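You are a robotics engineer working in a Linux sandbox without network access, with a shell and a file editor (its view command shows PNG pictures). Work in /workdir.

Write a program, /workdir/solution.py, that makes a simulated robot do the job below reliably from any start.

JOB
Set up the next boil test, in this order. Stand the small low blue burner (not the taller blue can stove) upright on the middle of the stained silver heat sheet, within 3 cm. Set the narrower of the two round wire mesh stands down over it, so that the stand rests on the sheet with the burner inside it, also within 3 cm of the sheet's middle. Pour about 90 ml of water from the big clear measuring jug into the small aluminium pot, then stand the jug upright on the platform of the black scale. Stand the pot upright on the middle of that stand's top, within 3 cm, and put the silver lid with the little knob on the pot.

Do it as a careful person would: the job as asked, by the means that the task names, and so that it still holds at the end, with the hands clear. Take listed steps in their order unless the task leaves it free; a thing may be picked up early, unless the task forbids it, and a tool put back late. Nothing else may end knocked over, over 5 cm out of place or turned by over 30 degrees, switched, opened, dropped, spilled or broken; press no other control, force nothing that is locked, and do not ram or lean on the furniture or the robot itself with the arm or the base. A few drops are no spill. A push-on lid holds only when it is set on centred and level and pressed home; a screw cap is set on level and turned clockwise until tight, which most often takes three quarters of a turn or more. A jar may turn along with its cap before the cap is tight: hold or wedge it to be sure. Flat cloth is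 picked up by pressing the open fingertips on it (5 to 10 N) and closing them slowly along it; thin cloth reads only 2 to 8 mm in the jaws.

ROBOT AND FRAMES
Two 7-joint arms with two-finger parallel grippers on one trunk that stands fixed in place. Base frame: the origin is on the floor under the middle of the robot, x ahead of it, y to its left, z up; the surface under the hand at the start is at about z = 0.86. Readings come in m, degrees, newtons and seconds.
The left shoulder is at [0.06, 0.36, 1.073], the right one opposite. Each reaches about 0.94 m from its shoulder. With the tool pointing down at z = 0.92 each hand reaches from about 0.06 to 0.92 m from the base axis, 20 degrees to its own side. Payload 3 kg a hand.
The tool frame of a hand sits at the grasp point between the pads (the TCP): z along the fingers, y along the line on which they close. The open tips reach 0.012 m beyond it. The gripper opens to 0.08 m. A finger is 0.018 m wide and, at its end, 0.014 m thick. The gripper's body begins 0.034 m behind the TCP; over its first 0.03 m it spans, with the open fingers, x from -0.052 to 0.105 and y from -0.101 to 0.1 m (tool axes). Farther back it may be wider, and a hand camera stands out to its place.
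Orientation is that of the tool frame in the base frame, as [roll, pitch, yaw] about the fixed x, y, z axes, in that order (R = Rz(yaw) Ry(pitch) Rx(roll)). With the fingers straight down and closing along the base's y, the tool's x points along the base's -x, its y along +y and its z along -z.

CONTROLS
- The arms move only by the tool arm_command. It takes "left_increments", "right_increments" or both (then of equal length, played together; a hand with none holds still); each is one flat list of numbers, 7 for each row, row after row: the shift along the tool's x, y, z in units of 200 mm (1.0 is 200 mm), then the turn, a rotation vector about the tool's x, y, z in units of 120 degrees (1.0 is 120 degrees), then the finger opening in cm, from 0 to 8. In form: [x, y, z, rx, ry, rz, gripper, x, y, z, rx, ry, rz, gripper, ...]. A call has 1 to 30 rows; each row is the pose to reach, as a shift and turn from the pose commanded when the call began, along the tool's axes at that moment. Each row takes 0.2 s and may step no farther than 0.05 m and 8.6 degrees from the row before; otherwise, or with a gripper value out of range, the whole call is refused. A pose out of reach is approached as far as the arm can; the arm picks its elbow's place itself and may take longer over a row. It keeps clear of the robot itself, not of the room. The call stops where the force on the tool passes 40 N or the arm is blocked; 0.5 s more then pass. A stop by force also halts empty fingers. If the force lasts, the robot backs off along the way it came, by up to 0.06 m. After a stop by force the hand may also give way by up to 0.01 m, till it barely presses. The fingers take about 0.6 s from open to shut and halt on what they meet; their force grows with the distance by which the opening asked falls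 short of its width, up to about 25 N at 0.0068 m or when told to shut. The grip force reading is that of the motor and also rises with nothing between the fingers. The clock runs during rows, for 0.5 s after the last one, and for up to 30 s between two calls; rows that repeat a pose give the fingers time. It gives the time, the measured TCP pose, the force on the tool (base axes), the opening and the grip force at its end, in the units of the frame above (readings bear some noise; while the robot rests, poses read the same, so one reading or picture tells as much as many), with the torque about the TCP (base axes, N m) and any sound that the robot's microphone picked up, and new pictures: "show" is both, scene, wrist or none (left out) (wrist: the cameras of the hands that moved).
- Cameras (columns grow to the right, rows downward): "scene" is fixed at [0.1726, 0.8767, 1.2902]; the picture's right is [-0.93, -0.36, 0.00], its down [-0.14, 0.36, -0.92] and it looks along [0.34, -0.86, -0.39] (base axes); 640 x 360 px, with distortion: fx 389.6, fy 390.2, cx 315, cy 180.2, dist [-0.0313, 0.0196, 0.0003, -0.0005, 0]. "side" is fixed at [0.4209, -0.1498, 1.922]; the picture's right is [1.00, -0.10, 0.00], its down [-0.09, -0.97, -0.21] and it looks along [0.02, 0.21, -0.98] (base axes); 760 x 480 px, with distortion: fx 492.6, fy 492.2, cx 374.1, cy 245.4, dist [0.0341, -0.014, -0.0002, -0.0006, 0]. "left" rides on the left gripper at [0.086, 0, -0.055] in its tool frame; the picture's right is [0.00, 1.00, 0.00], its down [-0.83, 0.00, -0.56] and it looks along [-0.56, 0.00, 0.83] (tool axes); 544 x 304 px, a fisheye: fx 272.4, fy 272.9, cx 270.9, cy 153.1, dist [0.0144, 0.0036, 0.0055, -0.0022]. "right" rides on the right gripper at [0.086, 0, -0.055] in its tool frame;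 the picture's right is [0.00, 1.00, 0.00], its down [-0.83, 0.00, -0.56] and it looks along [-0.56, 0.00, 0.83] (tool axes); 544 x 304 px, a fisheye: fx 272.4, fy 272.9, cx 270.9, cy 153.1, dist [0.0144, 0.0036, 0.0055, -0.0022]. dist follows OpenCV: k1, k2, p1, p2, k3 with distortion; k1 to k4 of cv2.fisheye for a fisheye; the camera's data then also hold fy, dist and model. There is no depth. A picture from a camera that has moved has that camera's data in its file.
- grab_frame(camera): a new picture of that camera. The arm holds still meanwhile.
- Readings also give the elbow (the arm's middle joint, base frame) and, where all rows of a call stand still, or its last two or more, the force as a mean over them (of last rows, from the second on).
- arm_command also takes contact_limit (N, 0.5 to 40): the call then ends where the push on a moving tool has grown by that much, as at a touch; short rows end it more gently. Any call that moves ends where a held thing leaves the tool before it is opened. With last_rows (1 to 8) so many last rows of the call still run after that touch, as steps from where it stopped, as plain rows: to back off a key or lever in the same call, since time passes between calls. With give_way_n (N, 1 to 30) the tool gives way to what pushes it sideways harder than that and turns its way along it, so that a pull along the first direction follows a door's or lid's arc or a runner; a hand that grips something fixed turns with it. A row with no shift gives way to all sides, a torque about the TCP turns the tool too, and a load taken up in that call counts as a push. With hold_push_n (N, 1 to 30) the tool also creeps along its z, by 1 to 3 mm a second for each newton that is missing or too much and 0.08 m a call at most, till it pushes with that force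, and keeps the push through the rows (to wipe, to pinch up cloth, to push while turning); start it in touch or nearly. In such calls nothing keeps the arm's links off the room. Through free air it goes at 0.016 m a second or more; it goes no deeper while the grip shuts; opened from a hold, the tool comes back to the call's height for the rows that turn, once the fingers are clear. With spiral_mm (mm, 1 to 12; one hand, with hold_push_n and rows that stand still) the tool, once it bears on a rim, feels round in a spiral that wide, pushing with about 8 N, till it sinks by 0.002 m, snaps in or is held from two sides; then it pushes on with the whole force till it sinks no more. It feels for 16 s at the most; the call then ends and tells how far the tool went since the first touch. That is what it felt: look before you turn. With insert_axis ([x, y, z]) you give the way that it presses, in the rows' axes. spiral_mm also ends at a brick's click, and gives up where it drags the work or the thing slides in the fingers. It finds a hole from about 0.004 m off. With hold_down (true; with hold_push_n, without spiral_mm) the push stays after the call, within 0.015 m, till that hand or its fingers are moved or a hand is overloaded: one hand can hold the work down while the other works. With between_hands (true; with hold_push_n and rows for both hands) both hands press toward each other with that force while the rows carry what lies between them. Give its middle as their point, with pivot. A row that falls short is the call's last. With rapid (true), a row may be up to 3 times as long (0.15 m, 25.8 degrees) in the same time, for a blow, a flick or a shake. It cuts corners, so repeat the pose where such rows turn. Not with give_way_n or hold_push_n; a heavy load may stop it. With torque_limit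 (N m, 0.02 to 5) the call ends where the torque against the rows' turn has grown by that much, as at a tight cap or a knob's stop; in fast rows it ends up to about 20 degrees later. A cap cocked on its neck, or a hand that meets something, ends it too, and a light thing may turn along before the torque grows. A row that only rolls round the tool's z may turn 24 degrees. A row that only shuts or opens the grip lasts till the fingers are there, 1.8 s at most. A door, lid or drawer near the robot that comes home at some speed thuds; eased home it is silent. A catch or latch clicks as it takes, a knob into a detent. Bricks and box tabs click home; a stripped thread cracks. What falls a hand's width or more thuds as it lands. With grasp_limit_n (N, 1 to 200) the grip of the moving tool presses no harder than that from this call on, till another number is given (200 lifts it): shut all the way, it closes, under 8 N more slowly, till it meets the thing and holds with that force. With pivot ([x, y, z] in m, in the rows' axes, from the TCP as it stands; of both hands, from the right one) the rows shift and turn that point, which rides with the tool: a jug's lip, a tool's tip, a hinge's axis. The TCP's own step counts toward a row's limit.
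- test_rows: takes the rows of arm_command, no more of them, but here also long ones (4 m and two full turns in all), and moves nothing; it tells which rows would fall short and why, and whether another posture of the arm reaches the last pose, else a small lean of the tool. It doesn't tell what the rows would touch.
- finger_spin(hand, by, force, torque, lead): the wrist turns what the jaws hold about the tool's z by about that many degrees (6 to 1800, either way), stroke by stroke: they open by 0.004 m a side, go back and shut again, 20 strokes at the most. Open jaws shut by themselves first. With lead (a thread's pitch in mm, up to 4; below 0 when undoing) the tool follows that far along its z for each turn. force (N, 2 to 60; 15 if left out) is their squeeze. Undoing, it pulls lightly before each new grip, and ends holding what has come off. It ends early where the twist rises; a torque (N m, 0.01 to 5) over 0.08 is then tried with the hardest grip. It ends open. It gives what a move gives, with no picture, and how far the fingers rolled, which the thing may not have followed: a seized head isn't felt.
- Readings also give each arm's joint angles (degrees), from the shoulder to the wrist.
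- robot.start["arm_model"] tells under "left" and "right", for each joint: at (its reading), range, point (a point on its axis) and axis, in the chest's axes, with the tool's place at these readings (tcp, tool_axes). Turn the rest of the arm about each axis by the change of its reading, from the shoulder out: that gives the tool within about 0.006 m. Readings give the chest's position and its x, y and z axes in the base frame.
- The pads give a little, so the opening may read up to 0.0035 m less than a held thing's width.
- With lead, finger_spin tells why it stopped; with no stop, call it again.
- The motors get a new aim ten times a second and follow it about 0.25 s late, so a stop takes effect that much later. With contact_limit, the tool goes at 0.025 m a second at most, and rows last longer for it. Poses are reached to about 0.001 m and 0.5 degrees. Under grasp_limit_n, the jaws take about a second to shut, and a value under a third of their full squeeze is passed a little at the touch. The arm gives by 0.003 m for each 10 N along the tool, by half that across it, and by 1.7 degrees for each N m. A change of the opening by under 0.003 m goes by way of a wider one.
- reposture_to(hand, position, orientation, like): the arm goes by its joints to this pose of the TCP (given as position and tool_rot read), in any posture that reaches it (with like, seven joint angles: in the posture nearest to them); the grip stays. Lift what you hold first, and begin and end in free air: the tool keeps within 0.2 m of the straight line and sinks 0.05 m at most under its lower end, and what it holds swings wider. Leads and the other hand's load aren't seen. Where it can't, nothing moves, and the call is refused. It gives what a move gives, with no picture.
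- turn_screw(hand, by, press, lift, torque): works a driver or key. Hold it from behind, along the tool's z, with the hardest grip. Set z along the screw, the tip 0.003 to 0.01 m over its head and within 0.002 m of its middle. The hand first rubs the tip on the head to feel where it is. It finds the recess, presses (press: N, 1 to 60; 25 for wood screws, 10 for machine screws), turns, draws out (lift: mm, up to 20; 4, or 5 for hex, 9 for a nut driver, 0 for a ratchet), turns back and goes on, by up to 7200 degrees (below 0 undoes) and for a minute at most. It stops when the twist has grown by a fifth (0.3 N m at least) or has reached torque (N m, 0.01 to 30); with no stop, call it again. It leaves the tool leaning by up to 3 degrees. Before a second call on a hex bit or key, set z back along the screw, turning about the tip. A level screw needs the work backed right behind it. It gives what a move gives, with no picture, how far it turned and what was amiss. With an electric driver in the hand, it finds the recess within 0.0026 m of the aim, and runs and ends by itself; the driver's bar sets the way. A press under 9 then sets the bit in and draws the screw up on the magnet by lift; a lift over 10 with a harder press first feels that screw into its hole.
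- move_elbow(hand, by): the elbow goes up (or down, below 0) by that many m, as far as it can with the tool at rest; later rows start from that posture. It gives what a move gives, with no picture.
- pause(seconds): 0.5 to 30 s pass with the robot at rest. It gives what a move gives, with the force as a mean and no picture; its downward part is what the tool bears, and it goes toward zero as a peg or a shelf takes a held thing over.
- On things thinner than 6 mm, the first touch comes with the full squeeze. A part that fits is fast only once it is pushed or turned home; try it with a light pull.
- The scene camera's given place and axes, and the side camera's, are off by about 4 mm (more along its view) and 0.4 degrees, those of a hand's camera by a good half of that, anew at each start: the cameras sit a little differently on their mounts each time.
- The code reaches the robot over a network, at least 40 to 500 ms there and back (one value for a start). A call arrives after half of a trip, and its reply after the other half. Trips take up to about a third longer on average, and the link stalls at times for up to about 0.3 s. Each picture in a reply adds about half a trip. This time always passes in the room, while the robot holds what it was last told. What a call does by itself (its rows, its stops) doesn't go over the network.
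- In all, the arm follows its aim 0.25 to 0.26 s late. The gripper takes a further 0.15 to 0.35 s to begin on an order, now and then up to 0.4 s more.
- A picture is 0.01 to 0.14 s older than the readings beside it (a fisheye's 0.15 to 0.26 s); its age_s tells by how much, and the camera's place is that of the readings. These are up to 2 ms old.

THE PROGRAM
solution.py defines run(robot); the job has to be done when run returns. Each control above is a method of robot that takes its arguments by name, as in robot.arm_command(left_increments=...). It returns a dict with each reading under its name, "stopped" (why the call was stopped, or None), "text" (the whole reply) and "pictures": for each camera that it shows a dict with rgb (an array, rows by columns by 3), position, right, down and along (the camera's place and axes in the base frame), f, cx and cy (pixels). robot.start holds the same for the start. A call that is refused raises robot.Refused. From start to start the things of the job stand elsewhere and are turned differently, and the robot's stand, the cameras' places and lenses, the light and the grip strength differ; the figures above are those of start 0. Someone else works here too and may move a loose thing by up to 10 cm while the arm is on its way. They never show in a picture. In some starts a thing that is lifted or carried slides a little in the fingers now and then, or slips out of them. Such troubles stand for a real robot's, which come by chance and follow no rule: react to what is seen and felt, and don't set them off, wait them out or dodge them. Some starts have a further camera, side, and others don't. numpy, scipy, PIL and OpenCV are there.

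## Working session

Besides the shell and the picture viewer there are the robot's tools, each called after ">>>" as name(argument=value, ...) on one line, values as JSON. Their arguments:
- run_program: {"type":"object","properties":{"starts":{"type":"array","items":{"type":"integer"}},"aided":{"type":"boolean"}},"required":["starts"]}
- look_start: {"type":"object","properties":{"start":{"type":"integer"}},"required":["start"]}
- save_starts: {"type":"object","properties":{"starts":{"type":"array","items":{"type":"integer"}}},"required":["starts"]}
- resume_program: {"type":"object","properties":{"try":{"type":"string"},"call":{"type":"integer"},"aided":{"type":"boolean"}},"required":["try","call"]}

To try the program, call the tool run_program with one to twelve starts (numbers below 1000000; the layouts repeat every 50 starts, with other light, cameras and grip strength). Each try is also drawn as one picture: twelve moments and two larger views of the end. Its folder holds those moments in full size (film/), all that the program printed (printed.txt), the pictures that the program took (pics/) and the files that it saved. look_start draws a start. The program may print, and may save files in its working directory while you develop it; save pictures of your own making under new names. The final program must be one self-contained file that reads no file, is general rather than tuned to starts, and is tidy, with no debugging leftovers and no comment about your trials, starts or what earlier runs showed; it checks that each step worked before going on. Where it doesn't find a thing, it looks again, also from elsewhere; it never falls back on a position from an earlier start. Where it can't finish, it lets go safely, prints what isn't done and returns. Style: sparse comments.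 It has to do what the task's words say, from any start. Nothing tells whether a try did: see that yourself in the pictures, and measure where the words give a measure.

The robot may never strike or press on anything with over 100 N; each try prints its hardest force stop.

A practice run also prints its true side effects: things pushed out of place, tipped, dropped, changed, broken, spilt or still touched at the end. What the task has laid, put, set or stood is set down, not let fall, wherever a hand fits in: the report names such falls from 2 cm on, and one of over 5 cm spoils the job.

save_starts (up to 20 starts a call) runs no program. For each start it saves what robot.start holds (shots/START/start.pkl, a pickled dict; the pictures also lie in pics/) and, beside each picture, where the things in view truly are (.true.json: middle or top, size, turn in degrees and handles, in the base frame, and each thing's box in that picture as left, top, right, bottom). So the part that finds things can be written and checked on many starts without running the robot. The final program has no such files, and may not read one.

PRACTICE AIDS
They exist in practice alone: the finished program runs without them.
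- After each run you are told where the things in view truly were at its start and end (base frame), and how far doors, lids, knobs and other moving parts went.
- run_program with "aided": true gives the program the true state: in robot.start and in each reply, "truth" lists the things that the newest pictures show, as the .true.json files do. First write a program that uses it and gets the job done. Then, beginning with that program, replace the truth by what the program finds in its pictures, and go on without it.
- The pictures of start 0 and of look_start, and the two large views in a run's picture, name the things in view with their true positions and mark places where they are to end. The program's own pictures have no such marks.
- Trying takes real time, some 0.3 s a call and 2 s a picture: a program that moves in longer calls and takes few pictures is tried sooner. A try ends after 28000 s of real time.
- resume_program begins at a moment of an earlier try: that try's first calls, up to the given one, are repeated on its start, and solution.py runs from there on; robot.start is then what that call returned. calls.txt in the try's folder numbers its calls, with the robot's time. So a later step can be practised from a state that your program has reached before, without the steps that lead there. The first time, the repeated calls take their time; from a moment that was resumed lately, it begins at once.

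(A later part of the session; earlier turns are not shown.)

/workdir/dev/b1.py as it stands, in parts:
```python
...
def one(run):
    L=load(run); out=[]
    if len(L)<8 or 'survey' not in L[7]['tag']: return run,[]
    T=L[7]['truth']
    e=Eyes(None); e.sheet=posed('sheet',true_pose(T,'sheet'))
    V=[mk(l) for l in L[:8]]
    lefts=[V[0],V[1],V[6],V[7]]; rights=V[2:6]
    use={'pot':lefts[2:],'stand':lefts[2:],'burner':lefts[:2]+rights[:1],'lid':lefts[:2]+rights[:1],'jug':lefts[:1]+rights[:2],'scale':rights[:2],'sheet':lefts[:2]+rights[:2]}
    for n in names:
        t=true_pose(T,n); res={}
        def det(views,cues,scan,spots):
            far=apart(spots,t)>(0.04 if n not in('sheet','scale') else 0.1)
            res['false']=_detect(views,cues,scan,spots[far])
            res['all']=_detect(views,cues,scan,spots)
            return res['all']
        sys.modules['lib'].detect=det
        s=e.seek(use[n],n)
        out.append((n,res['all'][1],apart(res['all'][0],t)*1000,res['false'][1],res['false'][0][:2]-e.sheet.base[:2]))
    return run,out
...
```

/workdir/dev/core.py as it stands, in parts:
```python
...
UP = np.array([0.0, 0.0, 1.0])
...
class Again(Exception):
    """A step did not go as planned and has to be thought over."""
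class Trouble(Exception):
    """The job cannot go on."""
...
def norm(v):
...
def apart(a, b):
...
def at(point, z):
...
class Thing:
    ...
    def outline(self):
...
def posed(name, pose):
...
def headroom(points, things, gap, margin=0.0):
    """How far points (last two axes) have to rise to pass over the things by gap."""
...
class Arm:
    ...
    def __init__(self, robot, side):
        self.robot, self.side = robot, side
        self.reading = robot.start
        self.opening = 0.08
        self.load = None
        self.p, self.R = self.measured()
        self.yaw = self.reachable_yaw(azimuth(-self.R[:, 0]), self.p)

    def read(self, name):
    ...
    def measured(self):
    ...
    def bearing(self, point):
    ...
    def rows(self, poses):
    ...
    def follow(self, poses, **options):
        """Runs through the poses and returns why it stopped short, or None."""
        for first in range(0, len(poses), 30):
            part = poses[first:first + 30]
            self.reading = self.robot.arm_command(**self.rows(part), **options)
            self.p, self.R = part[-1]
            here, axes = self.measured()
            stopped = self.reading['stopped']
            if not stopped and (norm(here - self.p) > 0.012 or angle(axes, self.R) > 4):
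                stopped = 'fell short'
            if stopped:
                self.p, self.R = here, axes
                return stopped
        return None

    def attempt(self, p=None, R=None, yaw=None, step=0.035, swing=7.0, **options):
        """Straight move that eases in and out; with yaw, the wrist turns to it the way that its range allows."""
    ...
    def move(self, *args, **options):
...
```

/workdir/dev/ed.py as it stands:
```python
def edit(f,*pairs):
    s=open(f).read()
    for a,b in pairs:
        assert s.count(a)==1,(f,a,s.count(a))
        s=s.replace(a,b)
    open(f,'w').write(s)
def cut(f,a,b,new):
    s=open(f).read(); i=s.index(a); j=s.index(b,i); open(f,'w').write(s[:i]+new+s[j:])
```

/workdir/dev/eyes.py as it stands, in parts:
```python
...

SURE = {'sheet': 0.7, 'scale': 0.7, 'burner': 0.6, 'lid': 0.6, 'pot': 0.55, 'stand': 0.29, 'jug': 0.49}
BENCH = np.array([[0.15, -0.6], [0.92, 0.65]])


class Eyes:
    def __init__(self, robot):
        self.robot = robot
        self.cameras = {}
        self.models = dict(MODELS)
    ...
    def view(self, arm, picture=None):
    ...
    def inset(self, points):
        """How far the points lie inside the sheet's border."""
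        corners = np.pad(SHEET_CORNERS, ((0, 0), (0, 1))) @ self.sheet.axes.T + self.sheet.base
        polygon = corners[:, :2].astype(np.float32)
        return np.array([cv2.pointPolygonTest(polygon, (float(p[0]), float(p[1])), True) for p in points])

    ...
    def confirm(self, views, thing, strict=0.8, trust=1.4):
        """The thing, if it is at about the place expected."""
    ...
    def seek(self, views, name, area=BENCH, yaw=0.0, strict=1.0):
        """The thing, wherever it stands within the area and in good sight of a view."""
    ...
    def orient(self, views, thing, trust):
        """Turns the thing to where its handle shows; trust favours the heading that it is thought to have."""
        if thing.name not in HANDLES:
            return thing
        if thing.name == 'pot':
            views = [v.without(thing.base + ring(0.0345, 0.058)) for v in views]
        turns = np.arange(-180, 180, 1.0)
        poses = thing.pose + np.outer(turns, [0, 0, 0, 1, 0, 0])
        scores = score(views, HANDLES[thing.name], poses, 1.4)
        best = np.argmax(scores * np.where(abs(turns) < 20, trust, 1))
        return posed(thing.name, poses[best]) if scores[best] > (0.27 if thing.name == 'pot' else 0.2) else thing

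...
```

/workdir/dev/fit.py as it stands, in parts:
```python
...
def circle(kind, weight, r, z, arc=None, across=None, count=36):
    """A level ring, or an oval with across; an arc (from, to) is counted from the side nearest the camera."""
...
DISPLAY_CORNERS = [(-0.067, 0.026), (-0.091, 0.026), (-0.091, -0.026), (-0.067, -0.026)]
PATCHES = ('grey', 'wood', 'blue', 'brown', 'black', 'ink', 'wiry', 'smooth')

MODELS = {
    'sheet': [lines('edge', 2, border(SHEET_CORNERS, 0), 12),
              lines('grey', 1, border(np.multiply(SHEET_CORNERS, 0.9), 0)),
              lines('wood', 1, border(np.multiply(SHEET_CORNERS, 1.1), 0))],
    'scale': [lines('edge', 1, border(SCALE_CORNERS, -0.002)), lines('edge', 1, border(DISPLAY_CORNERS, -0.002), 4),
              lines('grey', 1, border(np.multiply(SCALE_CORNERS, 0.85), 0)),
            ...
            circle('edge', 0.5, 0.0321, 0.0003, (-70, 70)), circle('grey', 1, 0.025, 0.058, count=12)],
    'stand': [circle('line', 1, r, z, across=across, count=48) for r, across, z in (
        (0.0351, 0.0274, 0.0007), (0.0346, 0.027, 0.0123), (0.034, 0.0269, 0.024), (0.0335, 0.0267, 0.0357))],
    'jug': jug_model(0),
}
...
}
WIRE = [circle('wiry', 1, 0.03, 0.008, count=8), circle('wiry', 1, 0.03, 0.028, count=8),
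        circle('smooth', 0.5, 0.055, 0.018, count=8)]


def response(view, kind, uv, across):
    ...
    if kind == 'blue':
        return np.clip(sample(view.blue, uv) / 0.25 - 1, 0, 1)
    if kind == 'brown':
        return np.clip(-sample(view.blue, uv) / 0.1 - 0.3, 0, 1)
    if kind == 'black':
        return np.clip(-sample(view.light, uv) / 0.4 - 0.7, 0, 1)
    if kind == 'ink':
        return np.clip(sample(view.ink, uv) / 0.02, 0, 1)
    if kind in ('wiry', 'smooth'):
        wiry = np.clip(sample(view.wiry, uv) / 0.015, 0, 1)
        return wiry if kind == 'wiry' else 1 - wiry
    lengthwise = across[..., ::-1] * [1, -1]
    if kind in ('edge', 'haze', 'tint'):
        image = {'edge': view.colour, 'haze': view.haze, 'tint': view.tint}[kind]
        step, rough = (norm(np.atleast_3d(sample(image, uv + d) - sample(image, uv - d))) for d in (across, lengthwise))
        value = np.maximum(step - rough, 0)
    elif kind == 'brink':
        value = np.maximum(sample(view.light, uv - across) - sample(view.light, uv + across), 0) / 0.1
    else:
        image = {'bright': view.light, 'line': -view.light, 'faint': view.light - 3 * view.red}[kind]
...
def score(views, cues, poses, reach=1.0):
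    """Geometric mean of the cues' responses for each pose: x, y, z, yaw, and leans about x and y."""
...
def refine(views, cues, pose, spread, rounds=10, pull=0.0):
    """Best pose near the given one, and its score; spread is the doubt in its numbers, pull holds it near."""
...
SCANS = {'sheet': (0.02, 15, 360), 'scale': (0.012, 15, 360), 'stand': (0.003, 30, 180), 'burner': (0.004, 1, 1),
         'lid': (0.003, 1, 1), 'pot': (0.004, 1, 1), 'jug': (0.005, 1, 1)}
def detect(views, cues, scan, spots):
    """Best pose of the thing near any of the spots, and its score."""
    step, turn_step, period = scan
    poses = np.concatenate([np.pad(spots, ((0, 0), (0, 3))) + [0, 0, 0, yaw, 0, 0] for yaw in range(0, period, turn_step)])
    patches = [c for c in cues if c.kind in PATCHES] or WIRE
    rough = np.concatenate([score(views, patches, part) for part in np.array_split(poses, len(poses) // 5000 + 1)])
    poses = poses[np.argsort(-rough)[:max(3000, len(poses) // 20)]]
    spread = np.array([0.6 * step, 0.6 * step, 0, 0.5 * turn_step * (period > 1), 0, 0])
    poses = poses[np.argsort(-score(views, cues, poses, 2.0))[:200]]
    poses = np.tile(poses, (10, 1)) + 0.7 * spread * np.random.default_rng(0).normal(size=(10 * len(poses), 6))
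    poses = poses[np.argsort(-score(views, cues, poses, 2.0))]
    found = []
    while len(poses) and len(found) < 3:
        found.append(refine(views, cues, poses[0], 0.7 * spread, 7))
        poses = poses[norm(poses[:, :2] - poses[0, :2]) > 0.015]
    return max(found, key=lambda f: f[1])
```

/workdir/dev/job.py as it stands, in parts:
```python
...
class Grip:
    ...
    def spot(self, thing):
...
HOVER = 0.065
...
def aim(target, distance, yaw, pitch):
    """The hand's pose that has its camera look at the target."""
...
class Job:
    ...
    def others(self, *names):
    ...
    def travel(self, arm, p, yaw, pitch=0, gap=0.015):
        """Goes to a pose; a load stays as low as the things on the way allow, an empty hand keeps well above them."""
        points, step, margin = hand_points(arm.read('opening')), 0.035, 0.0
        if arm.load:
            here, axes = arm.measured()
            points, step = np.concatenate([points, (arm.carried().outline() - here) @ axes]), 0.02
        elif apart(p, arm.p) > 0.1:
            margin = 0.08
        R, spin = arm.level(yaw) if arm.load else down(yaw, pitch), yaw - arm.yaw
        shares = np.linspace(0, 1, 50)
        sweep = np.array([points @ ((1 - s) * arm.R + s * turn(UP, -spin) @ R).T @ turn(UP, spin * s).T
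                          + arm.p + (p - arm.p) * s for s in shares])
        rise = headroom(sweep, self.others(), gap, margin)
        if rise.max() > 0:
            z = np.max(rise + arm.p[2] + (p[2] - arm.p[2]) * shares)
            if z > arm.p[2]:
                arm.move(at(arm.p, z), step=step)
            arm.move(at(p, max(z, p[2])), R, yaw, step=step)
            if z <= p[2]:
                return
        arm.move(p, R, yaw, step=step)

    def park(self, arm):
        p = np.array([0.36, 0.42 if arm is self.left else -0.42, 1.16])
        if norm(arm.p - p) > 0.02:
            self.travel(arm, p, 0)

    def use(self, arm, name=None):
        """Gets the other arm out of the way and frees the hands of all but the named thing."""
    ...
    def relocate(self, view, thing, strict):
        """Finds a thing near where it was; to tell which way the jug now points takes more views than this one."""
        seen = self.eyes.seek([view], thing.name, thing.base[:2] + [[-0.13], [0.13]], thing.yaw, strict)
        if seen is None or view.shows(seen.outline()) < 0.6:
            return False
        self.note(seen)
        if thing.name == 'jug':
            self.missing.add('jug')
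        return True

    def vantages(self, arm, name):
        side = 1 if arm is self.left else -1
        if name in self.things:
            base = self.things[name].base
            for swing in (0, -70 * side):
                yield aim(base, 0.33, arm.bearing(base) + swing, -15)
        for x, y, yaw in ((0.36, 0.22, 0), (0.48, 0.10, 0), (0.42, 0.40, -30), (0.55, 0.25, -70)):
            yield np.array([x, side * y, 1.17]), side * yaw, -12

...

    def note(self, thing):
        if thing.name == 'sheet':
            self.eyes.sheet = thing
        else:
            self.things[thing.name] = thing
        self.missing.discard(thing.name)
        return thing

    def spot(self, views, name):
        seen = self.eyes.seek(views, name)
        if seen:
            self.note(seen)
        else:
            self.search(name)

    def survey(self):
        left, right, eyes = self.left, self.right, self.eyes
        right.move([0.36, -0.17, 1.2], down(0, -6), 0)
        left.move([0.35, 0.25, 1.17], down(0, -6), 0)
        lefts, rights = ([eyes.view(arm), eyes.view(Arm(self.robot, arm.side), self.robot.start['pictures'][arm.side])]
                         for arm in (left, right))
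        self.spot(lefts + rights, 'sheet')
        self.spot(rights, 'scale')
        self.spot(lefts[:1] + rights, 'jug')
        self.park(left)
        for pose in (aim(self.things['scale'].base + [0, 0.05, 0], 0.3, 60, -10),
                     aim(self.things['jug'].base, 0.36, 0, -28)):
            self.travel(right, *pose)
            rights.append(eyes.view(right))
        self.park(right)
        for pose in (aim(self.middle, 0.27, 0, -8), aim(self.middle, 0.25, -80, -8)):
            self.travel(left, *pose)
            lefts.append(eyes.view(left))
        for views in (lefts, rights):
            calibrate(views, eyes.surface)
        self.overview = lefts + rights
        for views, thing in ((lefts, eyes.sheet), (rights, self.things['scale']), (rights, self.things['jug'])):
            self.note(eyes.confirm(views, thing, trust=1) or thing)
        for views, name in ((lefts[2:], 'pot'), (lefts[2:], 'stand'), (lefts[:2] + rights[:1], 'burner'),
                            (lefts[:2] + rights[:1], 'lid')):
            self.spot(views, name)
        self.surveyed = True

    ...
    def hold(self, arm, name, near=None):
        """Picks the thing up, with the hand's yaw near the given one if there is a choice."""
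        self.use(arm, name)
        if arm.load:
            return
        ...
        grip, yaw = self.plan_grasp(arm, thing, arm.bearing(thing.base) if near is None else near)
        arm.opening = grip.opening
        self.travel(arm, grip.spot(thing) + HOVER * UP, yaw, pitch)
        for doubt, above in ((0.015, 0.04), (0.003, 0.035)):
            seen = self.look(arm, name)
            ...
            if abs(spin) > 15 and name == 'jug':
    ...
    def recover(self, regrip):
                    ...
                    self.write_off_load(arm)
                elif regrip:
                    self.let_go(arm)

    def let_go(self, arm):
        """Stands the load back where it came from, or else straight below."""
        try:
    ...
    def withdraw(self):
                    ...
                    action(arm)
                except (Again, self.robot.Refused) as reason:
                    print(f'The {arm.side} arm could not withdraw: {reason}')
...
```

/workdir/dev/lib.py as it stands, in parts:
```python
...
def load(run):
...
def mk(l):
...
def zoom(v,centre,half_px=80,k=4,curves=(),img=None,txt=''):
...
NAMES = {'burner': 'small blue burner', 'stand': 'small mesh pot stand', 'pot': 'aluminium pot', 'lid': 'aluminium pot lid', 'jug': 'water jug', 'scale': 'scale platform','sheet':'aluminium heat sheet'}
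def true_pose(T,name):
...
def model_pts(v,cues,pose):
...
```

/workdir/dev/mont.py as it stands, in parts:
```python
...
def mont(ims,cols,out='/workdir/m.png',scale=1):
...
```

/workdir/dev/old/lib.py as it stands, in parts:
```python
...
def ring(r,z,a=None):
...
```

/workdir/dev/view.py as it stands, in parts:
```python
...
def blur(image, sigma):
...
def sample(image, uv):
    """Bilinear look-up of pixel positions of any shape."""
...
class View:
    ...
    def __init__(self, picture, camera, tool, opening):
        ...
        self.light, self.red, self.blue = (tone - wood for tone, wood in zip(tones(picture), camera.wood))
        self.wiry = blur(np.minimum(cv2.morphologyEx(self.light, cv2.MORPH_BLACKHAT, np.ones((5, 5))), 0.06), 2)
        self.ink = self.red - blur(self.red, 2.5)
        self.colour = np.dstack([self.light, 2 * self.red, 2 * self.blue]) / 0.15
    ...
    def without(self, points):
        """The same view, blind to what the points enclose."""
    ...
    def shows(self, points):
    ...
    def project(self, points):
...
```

```bash
cd /workdir/dev && cat > b2.py <<'E'
# candidates for the stand in many view sets
from lib import *
import lib
from multiprocessing import Pool
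cv2.setNumThreads(1)
def cands(views,t):
    res=[]
    def det(views,cues,scan,spots):
        step,turn_step,period=scan
        rough=score(views,WIRE,np.pad(spots,((0,0),(0,3))))
        spots=spots[np.argsort(-rough)[:max(600,len(spots)//20)]]
        poses=np.concatenate([np.pad(spots,((0,0),(0,3)))+[0,0,0,yaw,0,0] for yaw in range(0,period,turn_step)])
        poses=poses[np.argsort(-score(views,cues,poses,2.0))]
        spread=np.array([0.6*step,0.6*step,0,0.5*turn_step,0,0])
        while len(poses) and len(res)<8:
            res.append(refine(views,cues,poses[0],spread,5))
            poses=poses[norm(poses[:,:2]-poses[0,:2])>0.03]
        return res[0]
    lib.detect=det
    e=Eyes(None); e.sheet=SH; e.confirm=lambda *a,**k:None
    e.seek(views,'stand')
    return res
def one(run):
    global SH
    L=load(run); out=[]
    SH=posed('sheet',true_pose(L[7]['truth'],'sheet'))
    sets=[(6,7),(0,1)]
    s=[i for i,l in enumerate(L) if l['tag'].startswith('search') and l['cam']=='left']
    sets+=[(i-1,i) for i in s if i-1 in s]
    sets+=[(i,) for i in s+[6,7]]
    for idx in sets:
        vs=[mk(L[i]) for i in idx]; t=true_pose(L[idx[-1]]['truth'],'stand')
        for p,sc in cands(vs,t):
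            if apart(p,t)>0.008: out.append((run,idx,False,p,sc))
        if 'burner' not in L[idx[-1]]['things'] or apart(L[idx[-1]]['things']['burner'],t)>0.02:
            hull=t[:3]+np.concatenate([ring(0.028,0,6),ring(0.028,0.037,6)])
            if any(v.shows(hull)>0.7 for v in vs):
                p,sc=refine(vs,MODELS['stand'],t,np.array([0.0015,0.0015,0,5,0,0]),6); out.append((run,idx,True,p,sc))
    return out
runs=[os.path.basename(d) for d in sorted(glob.glob('/workdir/runs/02[3-5]*')) if os.path.exists(d+'/log.pkl')]
with Pool(2) as p: R=sum(p.map(one,runs,1),[])
pickle.dump(R,open('cands.pkl','wb')); print(len(R))
E
export OMP_NUM_THREADS=1 OPENBLAS_NUM_THREADS=1; time python3 b2.py; cat > b3.py <<'E'
from lib import *
R=pickle.load(open('cands.pkl','rb'))
F=sorted([r for r in R if not r[2]],key=lambda r:-r[4]); T=sorted([r for r in R if r[2]],key=lambda r:r[4])
ims=[];seen=[]
for r in F:
    if len(ims)>=24: break
    L=load(r[0]); rel=r[3][:2]-true_pose(L[7]['truth'],'sheet')[:2]
    if sum(norm(rel-s)<0.03 for s in seen)>=2: continue
    seen.append(rel)
    v=max((mk(L[i]) for i in r[1]),key=lambda v:v.shows(posed('stand',r[3]).outline())-norm(v.origin-r[3][:3]))
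    ims.append(zoom(v,r[3][:3]+0.02*UP,40,2,[r[3][:3]+ring(0.03,0.036)],txt=f'{r[4]:.2f} {r[1]} {norm(v.origin-r[3][:3]):.2f}'))
for r in T[:4]+T[len(T)//2:][:4]:
    L=load(r[0]); v=mk(L[r[1][0]])
    ims.append(zoom(v,r[3][:3]+0.02*UP,40,2,[],txt=f'T {r[4]:.2f} {r[1]} {norm(v.origin-r[3][:3]):.2f}'))
mont(ims,8)
for k in ((6,7),(0,1),(6,),(7,)): print(k,np.percentile([r[4] for r in T if r[1]==k],[0,10,50,100]),np.percentile([r[4] for r in F if r[1]==k],[50,90,100]))
print([(r[1],round(float(r[4]),2)) for r in T if r[1][0]>7])
E
python3 b3.py
```

```text
1121
(6, 7) [0.31 0.36 0.42 0.49] [0.21 0.26 0.34]
(0, 1) [0.16 0.18 0.22 0.29] [0.18 0.23 0.29]
(6,) [0.3  0.37 0.42 0.49] [0.21 0.25 0.34]
(7,) [0.31 0.36 0.42 0.51] [0.17 0.23 0.25]
[((23, 24), 0.2), ((24,), 0.22), ((21,), 0.28), ((16,), 0.3), ((20, 21), 0.31), ((16, 17), 0.31), ((17,), 0.35), ((16, 17), 0.35), ((20,), 0.35), ((17,), 0.36), ((16,), 0.36), ((23, 24), 0.45), ((23,), 0.45)]
real	6m28.320s
user	11m54.837s
sys	0m22.459s
```

View /workdir/m.png

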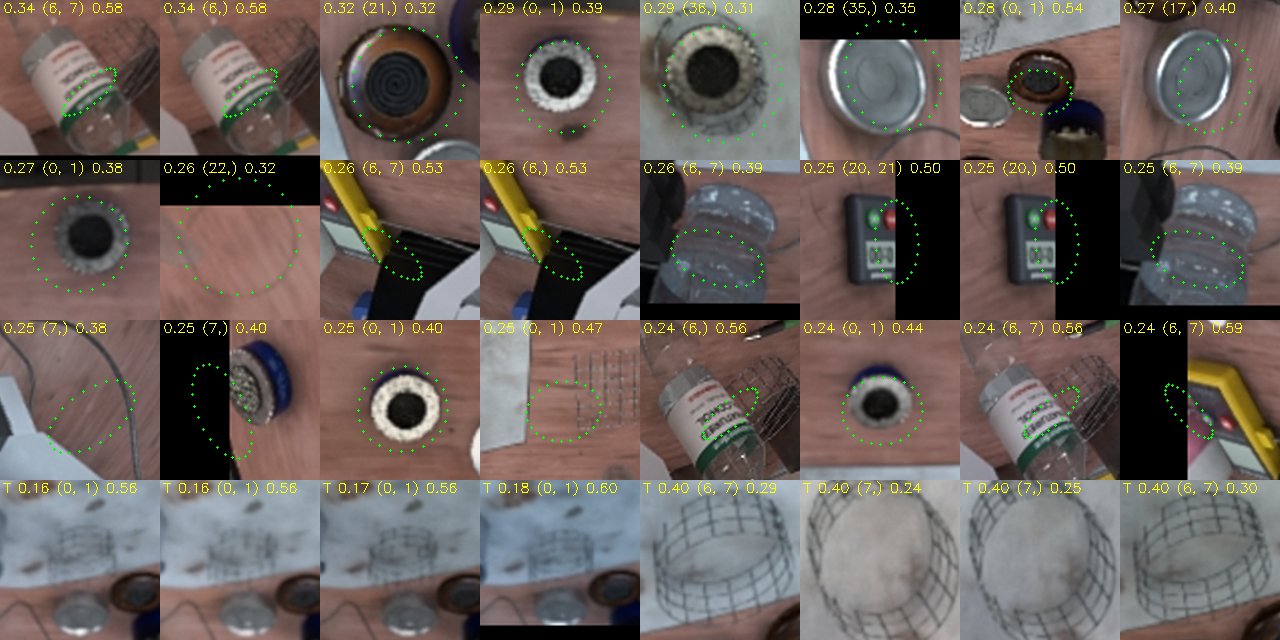

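```bash
cd /workdir/dev && cat > b4.py <<'E'
from lib import *
R=pickle.load(open('cands.pkl','rb'))
cache={}; rows=[]
for r in R:
    if r[0] not in cache: cache={r[0]:(load(r[0]),{})}
    L,V=cache[r[0]]
    for i in r[1]:
        if i not in V:
            v=V[i]=mk(L[i])
            closed=cv2.morphologyEx(v.light,cv2.MORPH_CLOSE,np.ones((5,5)))
            v.solid=blur(cv2.morphologyEx(closed,cv2.MORPH_GRADIENT,np.ones((5,5))),2)
    vs=[V[i] for i in r[1]]; t=posed('stand',r[3])
    pts=t.base+np.concatenate([ring(0.03,0.008,12),ring(0.03,0.028,12)])
    w=np.concatenate([sample(v.free,v.project(pts)) for v in vs]); s=np.concatenate([sample(v.solid,v.project(pts)) for v in vs])
    d=min(norm(v.origin-t.base) for v in vs)
    rows.append((r[2],r[4],d,*[((w*np.clip(a-s/k,0,1)).sum()/w.sum()) for a,k in ((1.3,0.15),(1.5,0.1),(1.5,0.2))],score(vs,WIRE[:2],r[3][None])[0],score(vs,WIRE[2:],r[3][None])[0],len(vs)))
A=np.array(rows,float); pickle.dump(A,open('A.pkl','wb'))
for lim in (0.4,0.6):
  T=A[(A[:,0]==1)&(A[:,2]<0.4)]; F=A[(A[:,0]==0)&(A[:,2]<lim)]
  print(lim,len(T),len(F))
  for c,n in ((1,'lines'),(3,'p1'),(4,'p2'),(5,'p3'),(6,'wiry'),(7,'smooth')): print(n,np.percentile(T[:,c],[0,5,50]),np.percentile(F[F[:,1]>0.24,c],[50,90,100]))
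  for c in (3,4,5):
    for wp,ww,ws in ((1,0,0),(2,0,0),(2,2,0),(2,2,0.5),(3,1,0.5)):
        f=lambda X:np.exp((4*np.log(X[:,1])+wp*np.log(X[:,c]+0.03)+ww*np.log(X[:,6])+ws*np.log(X[:,7]))/(4+wp+ww+ws))
        print(c,wp,ww,ws,np.percentile(f(T),[0,5,50]),np.percentile(f(F),[90,99,100]))
E
python3 b4.py
```

```text
0.4 92 471
lines [0.28 0.31 0.42] [0.25 0.29 0.32]
p1 [0.52 0.56 0.62] [0.2  0.55 0.96]
p2 [0.38 0.43 0.52] [0.13 0.46 0.96]
p3 [0.86 0.88 0.9 ] [0.47 0.83 1.  ]
wiry [0.86 0.9  0.96] [0.89 0.94 0.96]
smooth [0.27 0.44 0.61] [0.41 0.53 0.57]
3 1 0 0 [0.34 0.36 0.46] [0.27 0.3  0.34]
3 2 0 0 [0.38 0.4  0.48] [0.32 0.36 0.41]
3 2 2 0 [0.48 0.5  0.57] [0.42 0.44 0.5 ]
3 2 2 0.5 [0.48 0.5  0.57] [0.41 0.43 0.5 ]
3 3 1 0.5 [0.46 0.48 0.54] [0.42 0.44 0.51]
4 1 0 0 [0.33 0.35 0.44] [0.27 0.3  0.34]
4 2 0 0 [0.36 0.38 0.46] [0.32 0.36 0.41]
4 2 2 0 [0.45 0.47 0.55] [0.41 0.44 0.5 ]
4 2 2 0.5 [0.46 0.48 0.55] [0.41 0.43 0.5 ]
4 3 1 0.5 [0.43 0.45 0.52] [0.41 0.44 0.51]
5 1 0 0 [0.36 0.39 0.49] [0.28 0.32 0.34]
5 2 0 0 [0.42 0.45 0.54] [0.35 0.38 0.41]
5 2 2 0 [0.52 0.55 0.63] [0.43 0.46 0.51]
5 2 2 0.5 [0.52 0.55 0.62] [0.43 0.45 0.51]
5 3 1 0.5 [0.52 0.55 0.62] [0.43 0.45 0.51]
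0.6 92 983
lines [0.28 0.31 0.42] [0.27 0.32 0.34]
p1 [0.52 0.56 0.62] [0.3  0.54 0.96]
p2 [0.38 0.43 0.52] [0.25 0.49 0.96]
p3 [0.86 0.88 0.9 ] [0.49 0.68 1.  ]
wiry [0.86 0.9  0.96] [0.92 0.96 0.99]
smooth [0.27 0.44 0.61] [0.24 0.49 0.57]
3 1 0 0 [0.34 0.36 0.46] [0.27 0.32 0.34]
3 2 0 0 [0.38 0.4  0.48] [0.32 0.35 0.41]
3 2 2 0 [0.48 0.5  0.57] [0.41 0.45 0.5 ]
3 2 2 0.5 [0.48 0.5  0.57] [0.41 0.43 0.5 ]
3 3 1 0.5 [0.46 0.48 0.54] [0.4  0.43 0.51]
4 1 0 0 [0.33 0.35 0.44] [0.27 0.31 0.34]
4 2 0 0 [0.36 0.38 0.46] [0.31 0.35 0.41]
4 2 2 0 [0.45 0.47 0.55] [0.41 0.44 0.5 ]
4 2 2 0.5 [0.46 0.48 0.55] [0.4  0.43 0.5 ]
4 3 1 0.5 [0.43 0.45 0.52] [0.39 0.43 0.51]
5 1 0 0 [0.36 0.39 0.49] [0.29 0.35 0.37]
5 2 0 0 [0.42 0.45 0.54] [0.35 0.38 0.41]
5 2 2 0 [0.52 0.55 0.63] [0.44 0.47 0.51]
5 2 2 0.5 [0.52 0.55 0.62] [0.43 0.45 0.51]
5 3 1 0.5 [0.52 0.55 0.62] [0.43 0.45 0.51]
```

```bash
cd /workdir/dev && python3 - <<'E'
from ed import *
edit('view.py',("""        self.wiry = blur(np.minimum(cv2.morphologyEx(self.light, cv2.MORPH_BLACKHAT, np.ones((5, 5))), 0.06), 2)
""","""        wireless = cv2.morphologyEx(self.light, cv2.MORPH_CLOSE, np.ones((5, 5)))
        self.wiry = blur(np.minimum(wireless - self.light, 0.06), 2)
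        self.solid = blur(cv2.morphologyEx(wireless, cv2.MORPH_GRADIENT, np.ones((5, 5))), 2)
"""))
edit('fit.py',("""    if kind in ('wiry', 'smooth'):
        wiry = np.clip(sample(view.wiry, uv) / 0.015, 0, 1)
        return wiry if kind == 'wiry' else 1 - wiry
""","""    if kind == 'wiry':
        return np.clip(sample(view.wiry, uv) / 0.015, 0, 1)
    if kind == 'airy':
        return np.clip(1.5 - sample(view.solid, uv) / 0.2, 0, 1)
"""),("'wiry', 'smooth')\n\nMODELS","'wiry', 'airy')\n\nMODELS"),
("""WIRE = [circle('wiry', 1, 0.03, 0.008, count=8), circle('wiry', 1, 0.03, 0.028, count=8),
        circle('smooth', 0.5, 0.055, 0.018, count=8)]
""",""),
("""    'stand': [circle('line', 1, r, z, across=across, count=48) for r, across, z in (
        (0.0351, 0.0274, 0.0007), (0.0346, 0.027, 0.0123), (0.034, 0.0269, 0.024), (0.0335, 0.0267, 0.0357))],
""","""    'stand': [circle('line', 1, 0.0351, 0.0007, across=0.0274, count=48),
              circle('line', 1, 0.0346, 0.0123, across=0.0270, count=48),
              circle('line', 1, 0.0340, 0.0240, across=0.0269, count=48),
              circle('line', 1, 0.0335, 0.0357, across=0.0267, count=48),
              *(circle(kind, 0.7, 0.03, z, count=10) for kind in ('wiry', 'airy') for z in (0.008, 0.028))],
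"""),(" if c.kind in PATCHES] or WIRE"," if c.kind in PATCHES]"))
E
cat > b5.py <<'E'
from lib import *
from multiprocessing import Pool
cv2.setNumThreads(1)
M=MODELS['stand']
def one(run):
    L=load(run); out=[]
    for i,l in enumerate(L):
        if i<8 or NAMES['stand'] not in l['now'] or l['cam']!='left': continue
        t=true_pose(l['truth'],'stand'); v=mk(l); th=posed('stand',t)
        if v.shows(th.outline())<0.5 or norm(v.origin-t[:3])>0.36: continue
        held=l['load'] and l['load'][0]=='stand'
        over=lambda n: n in l['things'] and apart(l['things'][n],t)<0.02
        if over('pot'): continue
        if l['load'] and not held: v=v.without(posed(*l['load']).outline())
        if 'burner' in l['things'] and not held: v=v.without(posed('burner',l['things']['burner']).outline())
        kind=('held' if held else 'stacked' if over('burner') else 'free')+('+load' if l['load'] and not held else '')
        if 'set_down' in l['tag'] and held: kind='held over'
        if 'peek' in l['tag'] and over('burner'): kind='peek'
        sp=np.array([0.003,0.003,0.002*bool(held),6,0,0]); r=[]
        for m in (M[:4],M):
            p,s=refine([v],m,t+[0.001,-0.001,0,0,0,0],sp); r+=[s,apart(p,t)*1000]
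        e=t+[-0.05,0.063,0,0,0,0]
        r+=[refine([v],m,e,sp)[1] for m in (M[:4],M)]
        out.append((kind,*r))
    return out
runs=[os.path.basename(d) for d in sorted(glob.glob('/workdir/runs/02[3-5]*')) if os.path.exists(d+'/log.pkl')]
with Pool(2) as p: R=sum(p.map(one,runs,1),[])
for k in sorted({r[0] for r in R}):
    A=np.array([r[1:] for r in R if r[0]==k]); P=lambda c,q:np.percentile(A[:,c],q)
    print(k,len(A),'old',P(0,[0,10,50]),P(1,[50,90,100]),'new',P(2,[0,10,50]),P(3,[50,90,100]),'empty',P(4,[50,100]),P(5,[50,100]))
R=pickle.load(open('cands.pkl','rb')); cache={}; rows=[]
for r in R:
    if r[0] not in cache: cache={r[0]:(load(r[0]),{})}
    L,V=cache[r[0]]
    vs=[V.setdefault(i,None) or mk(L[i]) for i in r[1]]; V.update(zip(r[1],vs))
    rows.append((r[2],score(vs,M,r[3][None],1.4)[0],min(norm(v.origin-r[3][:3]) for v in vs)))
A=np.array(rows,float)
for lo,hi in ((0,0.3),(0.3,0.4),(0.4,0.6)):
    k=(A[:,2]>lo)&(A[:,2]<hi); print(lo,hi,np.percentile(A[k&(A[:,0]==1),1],[0,10,50]),np.sort(A[k&(A[:,0]==0),1])[-6:])
E
export OMP_NUM_THREADS=1 OPENBLAS_NUM_THREADS=1; time python3 b5.py
```

```text
free 153 old [0.22 0.41 0.52] [0.58 1.12 3.42] new [0.37 0.53 0.63] [0.58 1.13 3.48] empty [0.1  0.24] [0.21 0.38]
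free+load 63 old [0.15 0.17 0.27] [ 1.79 10.29 78.4 ] new [0.14 0.17 0.35] [ 1.8  13.6  34.77] empty [0.09 0.25] [0.2  0.42]
held 54 old [0.6  0.62 0.67] [0.53 0.92 1.34] new [0.64 0.66 0.69] [0.53 0.97 1.47] empty [0.12 0.22] [0.24 0.27]
held over 27 old [0.53 0.54 0.57] [0.99 1.73 2.15] new [0.59 0.6  0.62] [0.97 1.97 2.17] empty [0.12 0.14] [0.23 0.32]
peek 28 old [0.32 0.38 0.43] [0.58 1.16 1.68] new [0.43 0.49 0.53] [0.65 1.38 1.61] empty [0.09 0.16] [0.2  0.25]
stacked 76 old [0.23 0.32 0.42] [0.89 1.97 3.82] new [0.33 0.44 0.52] [0.76 2.04 3.8 ] empty [0.13 0.4 ] [0.22 0.39]
stacked+load 44 old [0.23 0.26 0.31] [ 2.02  4.81 11.91] new [0.33 0.37 0.42] [1.47 3.59 6.6 ] empty [0.09 0.24] [0.18 0.35]
0 0.3 [0.47 0.52 0.58] [0.38 0.39 0.39 0.39 0.4  0.41]
0.3 0.4 [0.46 0.48 0.52] [0.41 0.41 0.41 0.41 0.42 0.44]
0.4 0.6 [0.32 0.34 0.39] [0.43 0.43 0.43 0.43 0.43 0.43]
real	5m29.253s
user	10m20.175s
sys	0m2.108s
```

```bash
cd /workdir/dev && python3 - <<'E'
from ed import *
edit('fit.py',("""    poses = np.concatenate([np.pad(spots, ((0, 0), (0, 3))) + [0, 0, 0, yaw, 0, 0] for yaw in range(0, period, turn_step)])
""","""    poses = np.concatenate([np.pad(spots, ((0, 0), (0, 3))) + yaw * YAW for yaw in range(0, period, turn_step)])
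"""),
("PATCHES = (","YAW = np.array([0, 0, 0, 1, 0, 0])\nPATCHES = ("))
edit('eyes.py',("'stand': 0.29","'stand': 0.44"),("np.outer(turns, [0, 0, 0, 1, 0, 0])","np.outer(turns, YAW)"))
edit('core.py',("""        if stopped:
            raise Again(f'the {self.side} arm stopped: {stopped}')
""","""        if stopped:
            self.stops += 1
            raise (Again if self.stops < 5 else Trouble)(f'the {self.side} arm stopped: {stopped}')
"""),("""        self.load = None
        self.p, self.R = self.measured()
""","""        self.load = None
        self.stops = 0
        self.p, self.R = self.measured()
"""))
cut('job.py',"        rise = headroom(sweep","    def park(","""        rise = headroom(sweep, self.others(), gap, margin)
        z = np.max(rise + arm.p[2] + (p[2] - arm.p[2]) * shares) if rise.max() > 0 else 0
        if z > arm.p[2]:
            arm.move(at(arm.p, z), step=step)
        z = max(z, p[2], min(arm.p[2], p[2] + margin))
        arm.move(at(p, z), R, yaw, step=step)
        if z > p[2]:
            arm.move(p, step=0.02, contact_limit=8)

""")
cut('job.py',"    def vantages(","    def note(","""    def view_from(self, arm, pose):
        self.travel(arm, *pose)
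        return self.eyes.view(arm)

    def clues(self, arm, name):
        \"\"\"Where the thing may be: where it was last, then wherever views from elsewhere suggest.\"\"\"
        side = 1 if arm is self.left else -1
        if name in self.things:
            yield self.things[name]
        for x, y, yaw in ((0.36, 0.22, 0), (0.62, 0.20, 0), (0.48, 0.05, 0), (0.42, 0.42, -30), (0.60, 0.25, -70)):
            view = self.view_from(arm, (np.array([x, side * y, 1.13]), side * yaw, -12))
            seen = self.eyes.seek([view], name, strict=0.85)
            if seen:
                yield seen

    def search(self, name):
        \"\"\"Follows up each clue with close views from two sides.\"\"\"
        arm, swing = (self.right, 70) if name in ('jug', 'scale') else (self.left, -70)
        self.use(arm)
        for clue in self.clues(arm, name):
            target = (clue.base + clue.top) / 2
            views = [self.view_from(arm, aim(target, 0.28, arm.bearing(target) + s, -15)) for s in (0, swing)]
            seen = self.eyes.confirm(views, clue, strict=1, trust=1) or self.eyes.seek(views, name, around(target, 0.15))
            if seen:
                return self.note(seen)
        raise Trouble(f'the {name} cannot be found')

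""")
edit('job.py',("thing.base[:2] + [[-0.13], [0.13]], thing.yaw, strict)\n        if seen is None or view.shows(seen.outline()) < 0.6:","around(thing.base, 0.13), thing.yaw, strict)\n        if seen is None:"),
("""    def spot(self, views, name):
        seen = self.eyes.seek(views, name)
        if seen:
            self.note(seen)
        else:
            self.search(name)
""","""    def spot(self, views, name, area=BENCH):
        seen = self.eyes.seek(views, name, area)
        return self.note(seen) if seen else self.search(name)
"""),
("""            self.travel(right, *pose)
            rights.append(eyes.view(right))
""","""            rights.append(self.view_from(right, pose))
"""),
("""            self.travel(left, *pose)
            lefts.append(eyes.view(left))
""","""            lefts.append(self.view_from(left, pose))
"""),
("""        for views, name in ((lefts[2:], 'pot'), (lefts[2:], 'stand'), (lefts[:2] + rights[:1], 'burner'),
                            (lefts[:2] + rights[:1], 'lid')):
            self.spot(views, name)
""","""        for name in ('pot', 'stand'):
            self.spot(lefts[2:], name, around(self.middle, 0.18))
        for name in ('burner', 'lid'):
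            self.spot(lefts[:2] + rights[:1], name)
"""),
("""        arm.opening = grip.opening
        self.travel(arm, grip.spot""","""        arm.opening = grip.opening
        self.missing.add(name)  # till it is seen from above
        self.travel(arm, grip.spot"""),
("""                elif regrip:
                    self.let_go(arm)
""","""                elif regrip:
                    self.let_go(arm)
            elif arm.reading.get('stopped'):
                arm.attempt(arm.p + HOVER * UP, step=0.015)
"""),
("except (Again, self.robot.Refused) as reason:","except (Again, Trouble, self.robot.Refused) as reason:"))
edit('eyes.py',("""BENCH = np.array([[0.15, -0.6], [0.92, 0.65]])

""","""BENCH = np.array([[0.15, -0.6], [0.92, 0.65]])


def around(point, reach):
    return point[:2] + np.array([[-reach], [reach]])

"""))
E
awk 'length>120 {print FILENAME": "FNR": "length}' core.py view.py fit.py eyes.py job.py
sed -i "s/s=e.seek(use\[n\],n)/s=e.seek(use[n],n,around(e.sheet.base,0.18) if n in ('pot','stand') else BENCH)/" b1.py
export OMP_NUM_THREADS=1 OPENBLAS_NUM_THREADS=1; time python3 b1.py '02[1-5]*' stand,pot,burner,lid,jug | sed 's/np.float32//g'
```

```text
job.py: 189: 121
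Still running in the background as job /tmp/bash_jobs.1000/3dfd8d8664ab (pid 8126).
```

```bash
cat /tmp/bash_jobs.1000/3dfd8d8664ab/stdout /tmp/bash_jobs.1000/3dfd8d8664ab/stderr
```

```text
job.py: 189: 121
stand true [0.48 0.53 0.58] false [0.38 0.4  0.41] missed []
   worst [('52', (0.5), (0.38), [0.18, -0.12]), ('74', (0.48), (0.36), [0.17, -0.11]), ('81', (0.51), (0.39), [0.17, -0.11]), ('55', (0.53), (0.38), [0.18, -0.12])]
pot true [0.64 0.67 0.69] false [0.49 0.52 0.52] missed []
   worst [('25', (0.68), (0.51), [0.18, 0.13]), ('t9', (0.68), (0.51), [0.18, 0.13]), ('31', (0.69), (0.52), [0.18, 0.13]), ('35', (0.69), (0.52), [0.18, 0.13])]
burner true [0.69 0.75 0.82] false [0.61 0.65 0.68] missed []
   worst [('26', (0.69), (0.65), [0.18, 0.14]), ('52', (0.72), (0.65), [0.18, 0.13]), ('73', (0.74), (0.66), [0.18, 0.13]), ('30', (0.78), (0.65), [0.18, 0.13])]
lid true [0.7  0.74 0.77] false [0.54 0.61 0.69] missed []
   worst [('29', (0.79), (0.69), [0.19, 0.13]), ('36', (0.74), (0.61), [0.19, 0.13]), ('19', (0.77), (0.63), [0.19, 0.13]), ('52', (0.76), (0.6), [0.19, 0.13])]
jug true [0.57 0.61 0.65] false [0.41 0.44 0.45] missed []
   worst [('25', (0.57), (0.44), [-0.06, -0.68]), ('18', (0.59), (0.44), [-0.06, -0.67]), ('64', (0.61), (0.43), [-0.06, -0.69]), ('27', (0.59), (0.42), [-0.06, -0.69])]

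real	10m59.628s
user	21m3.170s
sys	0m16.241s
```

```bash
cd /workdir/dev && sed -i "s/'burner':lefts\[:2\]+rights\[:1\],'lid':lefts\[:2\]+rights\[:1\]/'burner':lefts+rights[:1],'lid':lefts+rights[:1]/" b1.py && export OMP_NUM_THREADS=1 OPENBLAS_NUM_THREADS=1; time python3 b1.py '02[1-5]*' burner,lid | sed 's/np.float32//g'
```

```text
burner true [0.69 0.75 0.81] false [0.6  0.62 0.63] missed []
   worst [('26', (0.69), (0.61), [0.18, 0.13]), ('52', (0.72), (0.6), [0.18, 0.13]), ('30', (0.75), (0.6), [0.18, 0.13]), ('32', (0.76), (0.6), [0.18, 0.13])]
lid true [0.7  0.74 0.78] false [0.54 0.57 0.59] missed []
   worst [('t6', (0.7), (0.54), [-0.08, 0.47]), ('55', (0.71), (0.55), [0.2, 0.13]), ('71', (0.75), (0.56), [0.19, 0.14]), ('19', (0.78), (0.59), [0.19, 0.13])]
real	8m39.274s
user	16m29.168s
sys	0m20.108s
```

```bash
cd /workdir/dev && cat > b6.py <<'E'
from lib import *
ims=[]
for run in ('021_start26','025_start52','024_start30','025_start72'):
    L=load(run); sh=posed('sheet',true_pose(L[7]['truth'],'sheet'))
    sets=[(0,1,6,7),(7,)]+[(i,i+1) for i,l in enumerate(L[:-1]) if l['tag'].startswith('search') and L[i+1]['tag'].startswith('search')][:1]
    for idx in sets:
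        vs=[mk(L[i]) for i in idx]; c=sh.base+[0.16,0.1,0]
        xs=np.arange(-0.1,0.1,0.004); spots=at(c,0.861)+np.stack(np.meshgrid(xs,xs,0),-1).reshape(-1,3)
        hull=spots[:,None]+np.concatenate([ring(0.025,0,6),ring(0.025,0.022,6)])
        spots=spots[np.any([v.shows(hull)>0.7 for v in vs],0)]
        if not len(spots): continue
        p,s=detect(vs,MODELS['burner'],SCANS['burner'],spots)
        print(run,idx,round(s,2),[round(float(score(vs,[q],p[None],1.4)[0]),2) for q in MODELS['burner']])
        v=vs[-1]; ims.append(zoom(v,p[:3],50,2.5,model_pts(v,MODELS['burner'],p),txt=f'{s:.2f}'))
    vs=[mk(L[i]) for i in (0,1,6,7)]; p,s=refine(vs,MODELS['burner'],true_pose(L[7]['truth'],'burner'),np.array([.002,.002,0,0,0,0]))
    print('   true',round(s,2),[round(float(score(vs,[q],p[None],1.4)[0]),2) for q in MODELS['burner']])
    ims.append(zoom(vs[0],p[:3],50,2.5,model_pts(vs[0],MODELS['burner'],p),txt=f'T {s:.2f}'))
mont(ims,5)
E
python3 b6.py
```

```text
021_start26 (0, 1, 6, 7) 0.59 [0.41, 0.43, 0.75, 1.01, 0.77, 0.87]
021_start26 (7,) 0.53 [0.43, 0.47, 0.48, 0.96, 0.44, 0.72]
   true 0.48 [0.58, 0.82, 0.58, 0.04, 0.96, 0.96]
025_start52 (0, 1, 6, 7) 0.6 [0.4, 0.52, 0.76, 1.01, 0.53, 0.85]
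025_start52 (7,) 0.55 [0.45, 0.47, 0.57, 0.96, 0.43, 0.71]
   true 0.79 [0.73, 0.84, 0.77, 0.63, 0.96, 0.96]
024_start30 (0, 1, 6, 7) 0.6 [0.44, 0.52, 0.75, 1.01, 0.44, 0.84]
024_start30 (7,) 0.54 [0.46, 0.46, 0.52, 0.96, 0.42, 0.71]
024_start30 (16, 17) 0.56 [0.41, 0.4, 0.74, 1.0, 0.62, 0.76]
   true 0.7 [0.6, 0.68, 0.85, 0.81, 0.51, 0.93]
025_start72 (0, 1, 6, 7) 0.58 [0.41, 0.43, 0.74, 1.01, 0.62, 0.89]
025_start72 (7,) 0.53 [0.45, 0.41, 0.58, 0.96, 0.46, 0.72]
025_start72 (20, 21) 0.45 [0.39, 0.31, 0.66, 0.79, 0.37, 0.67]
   true 0.63 [0.58, 0.74, 0.71, 0.25, 0.92, 0.92]
```

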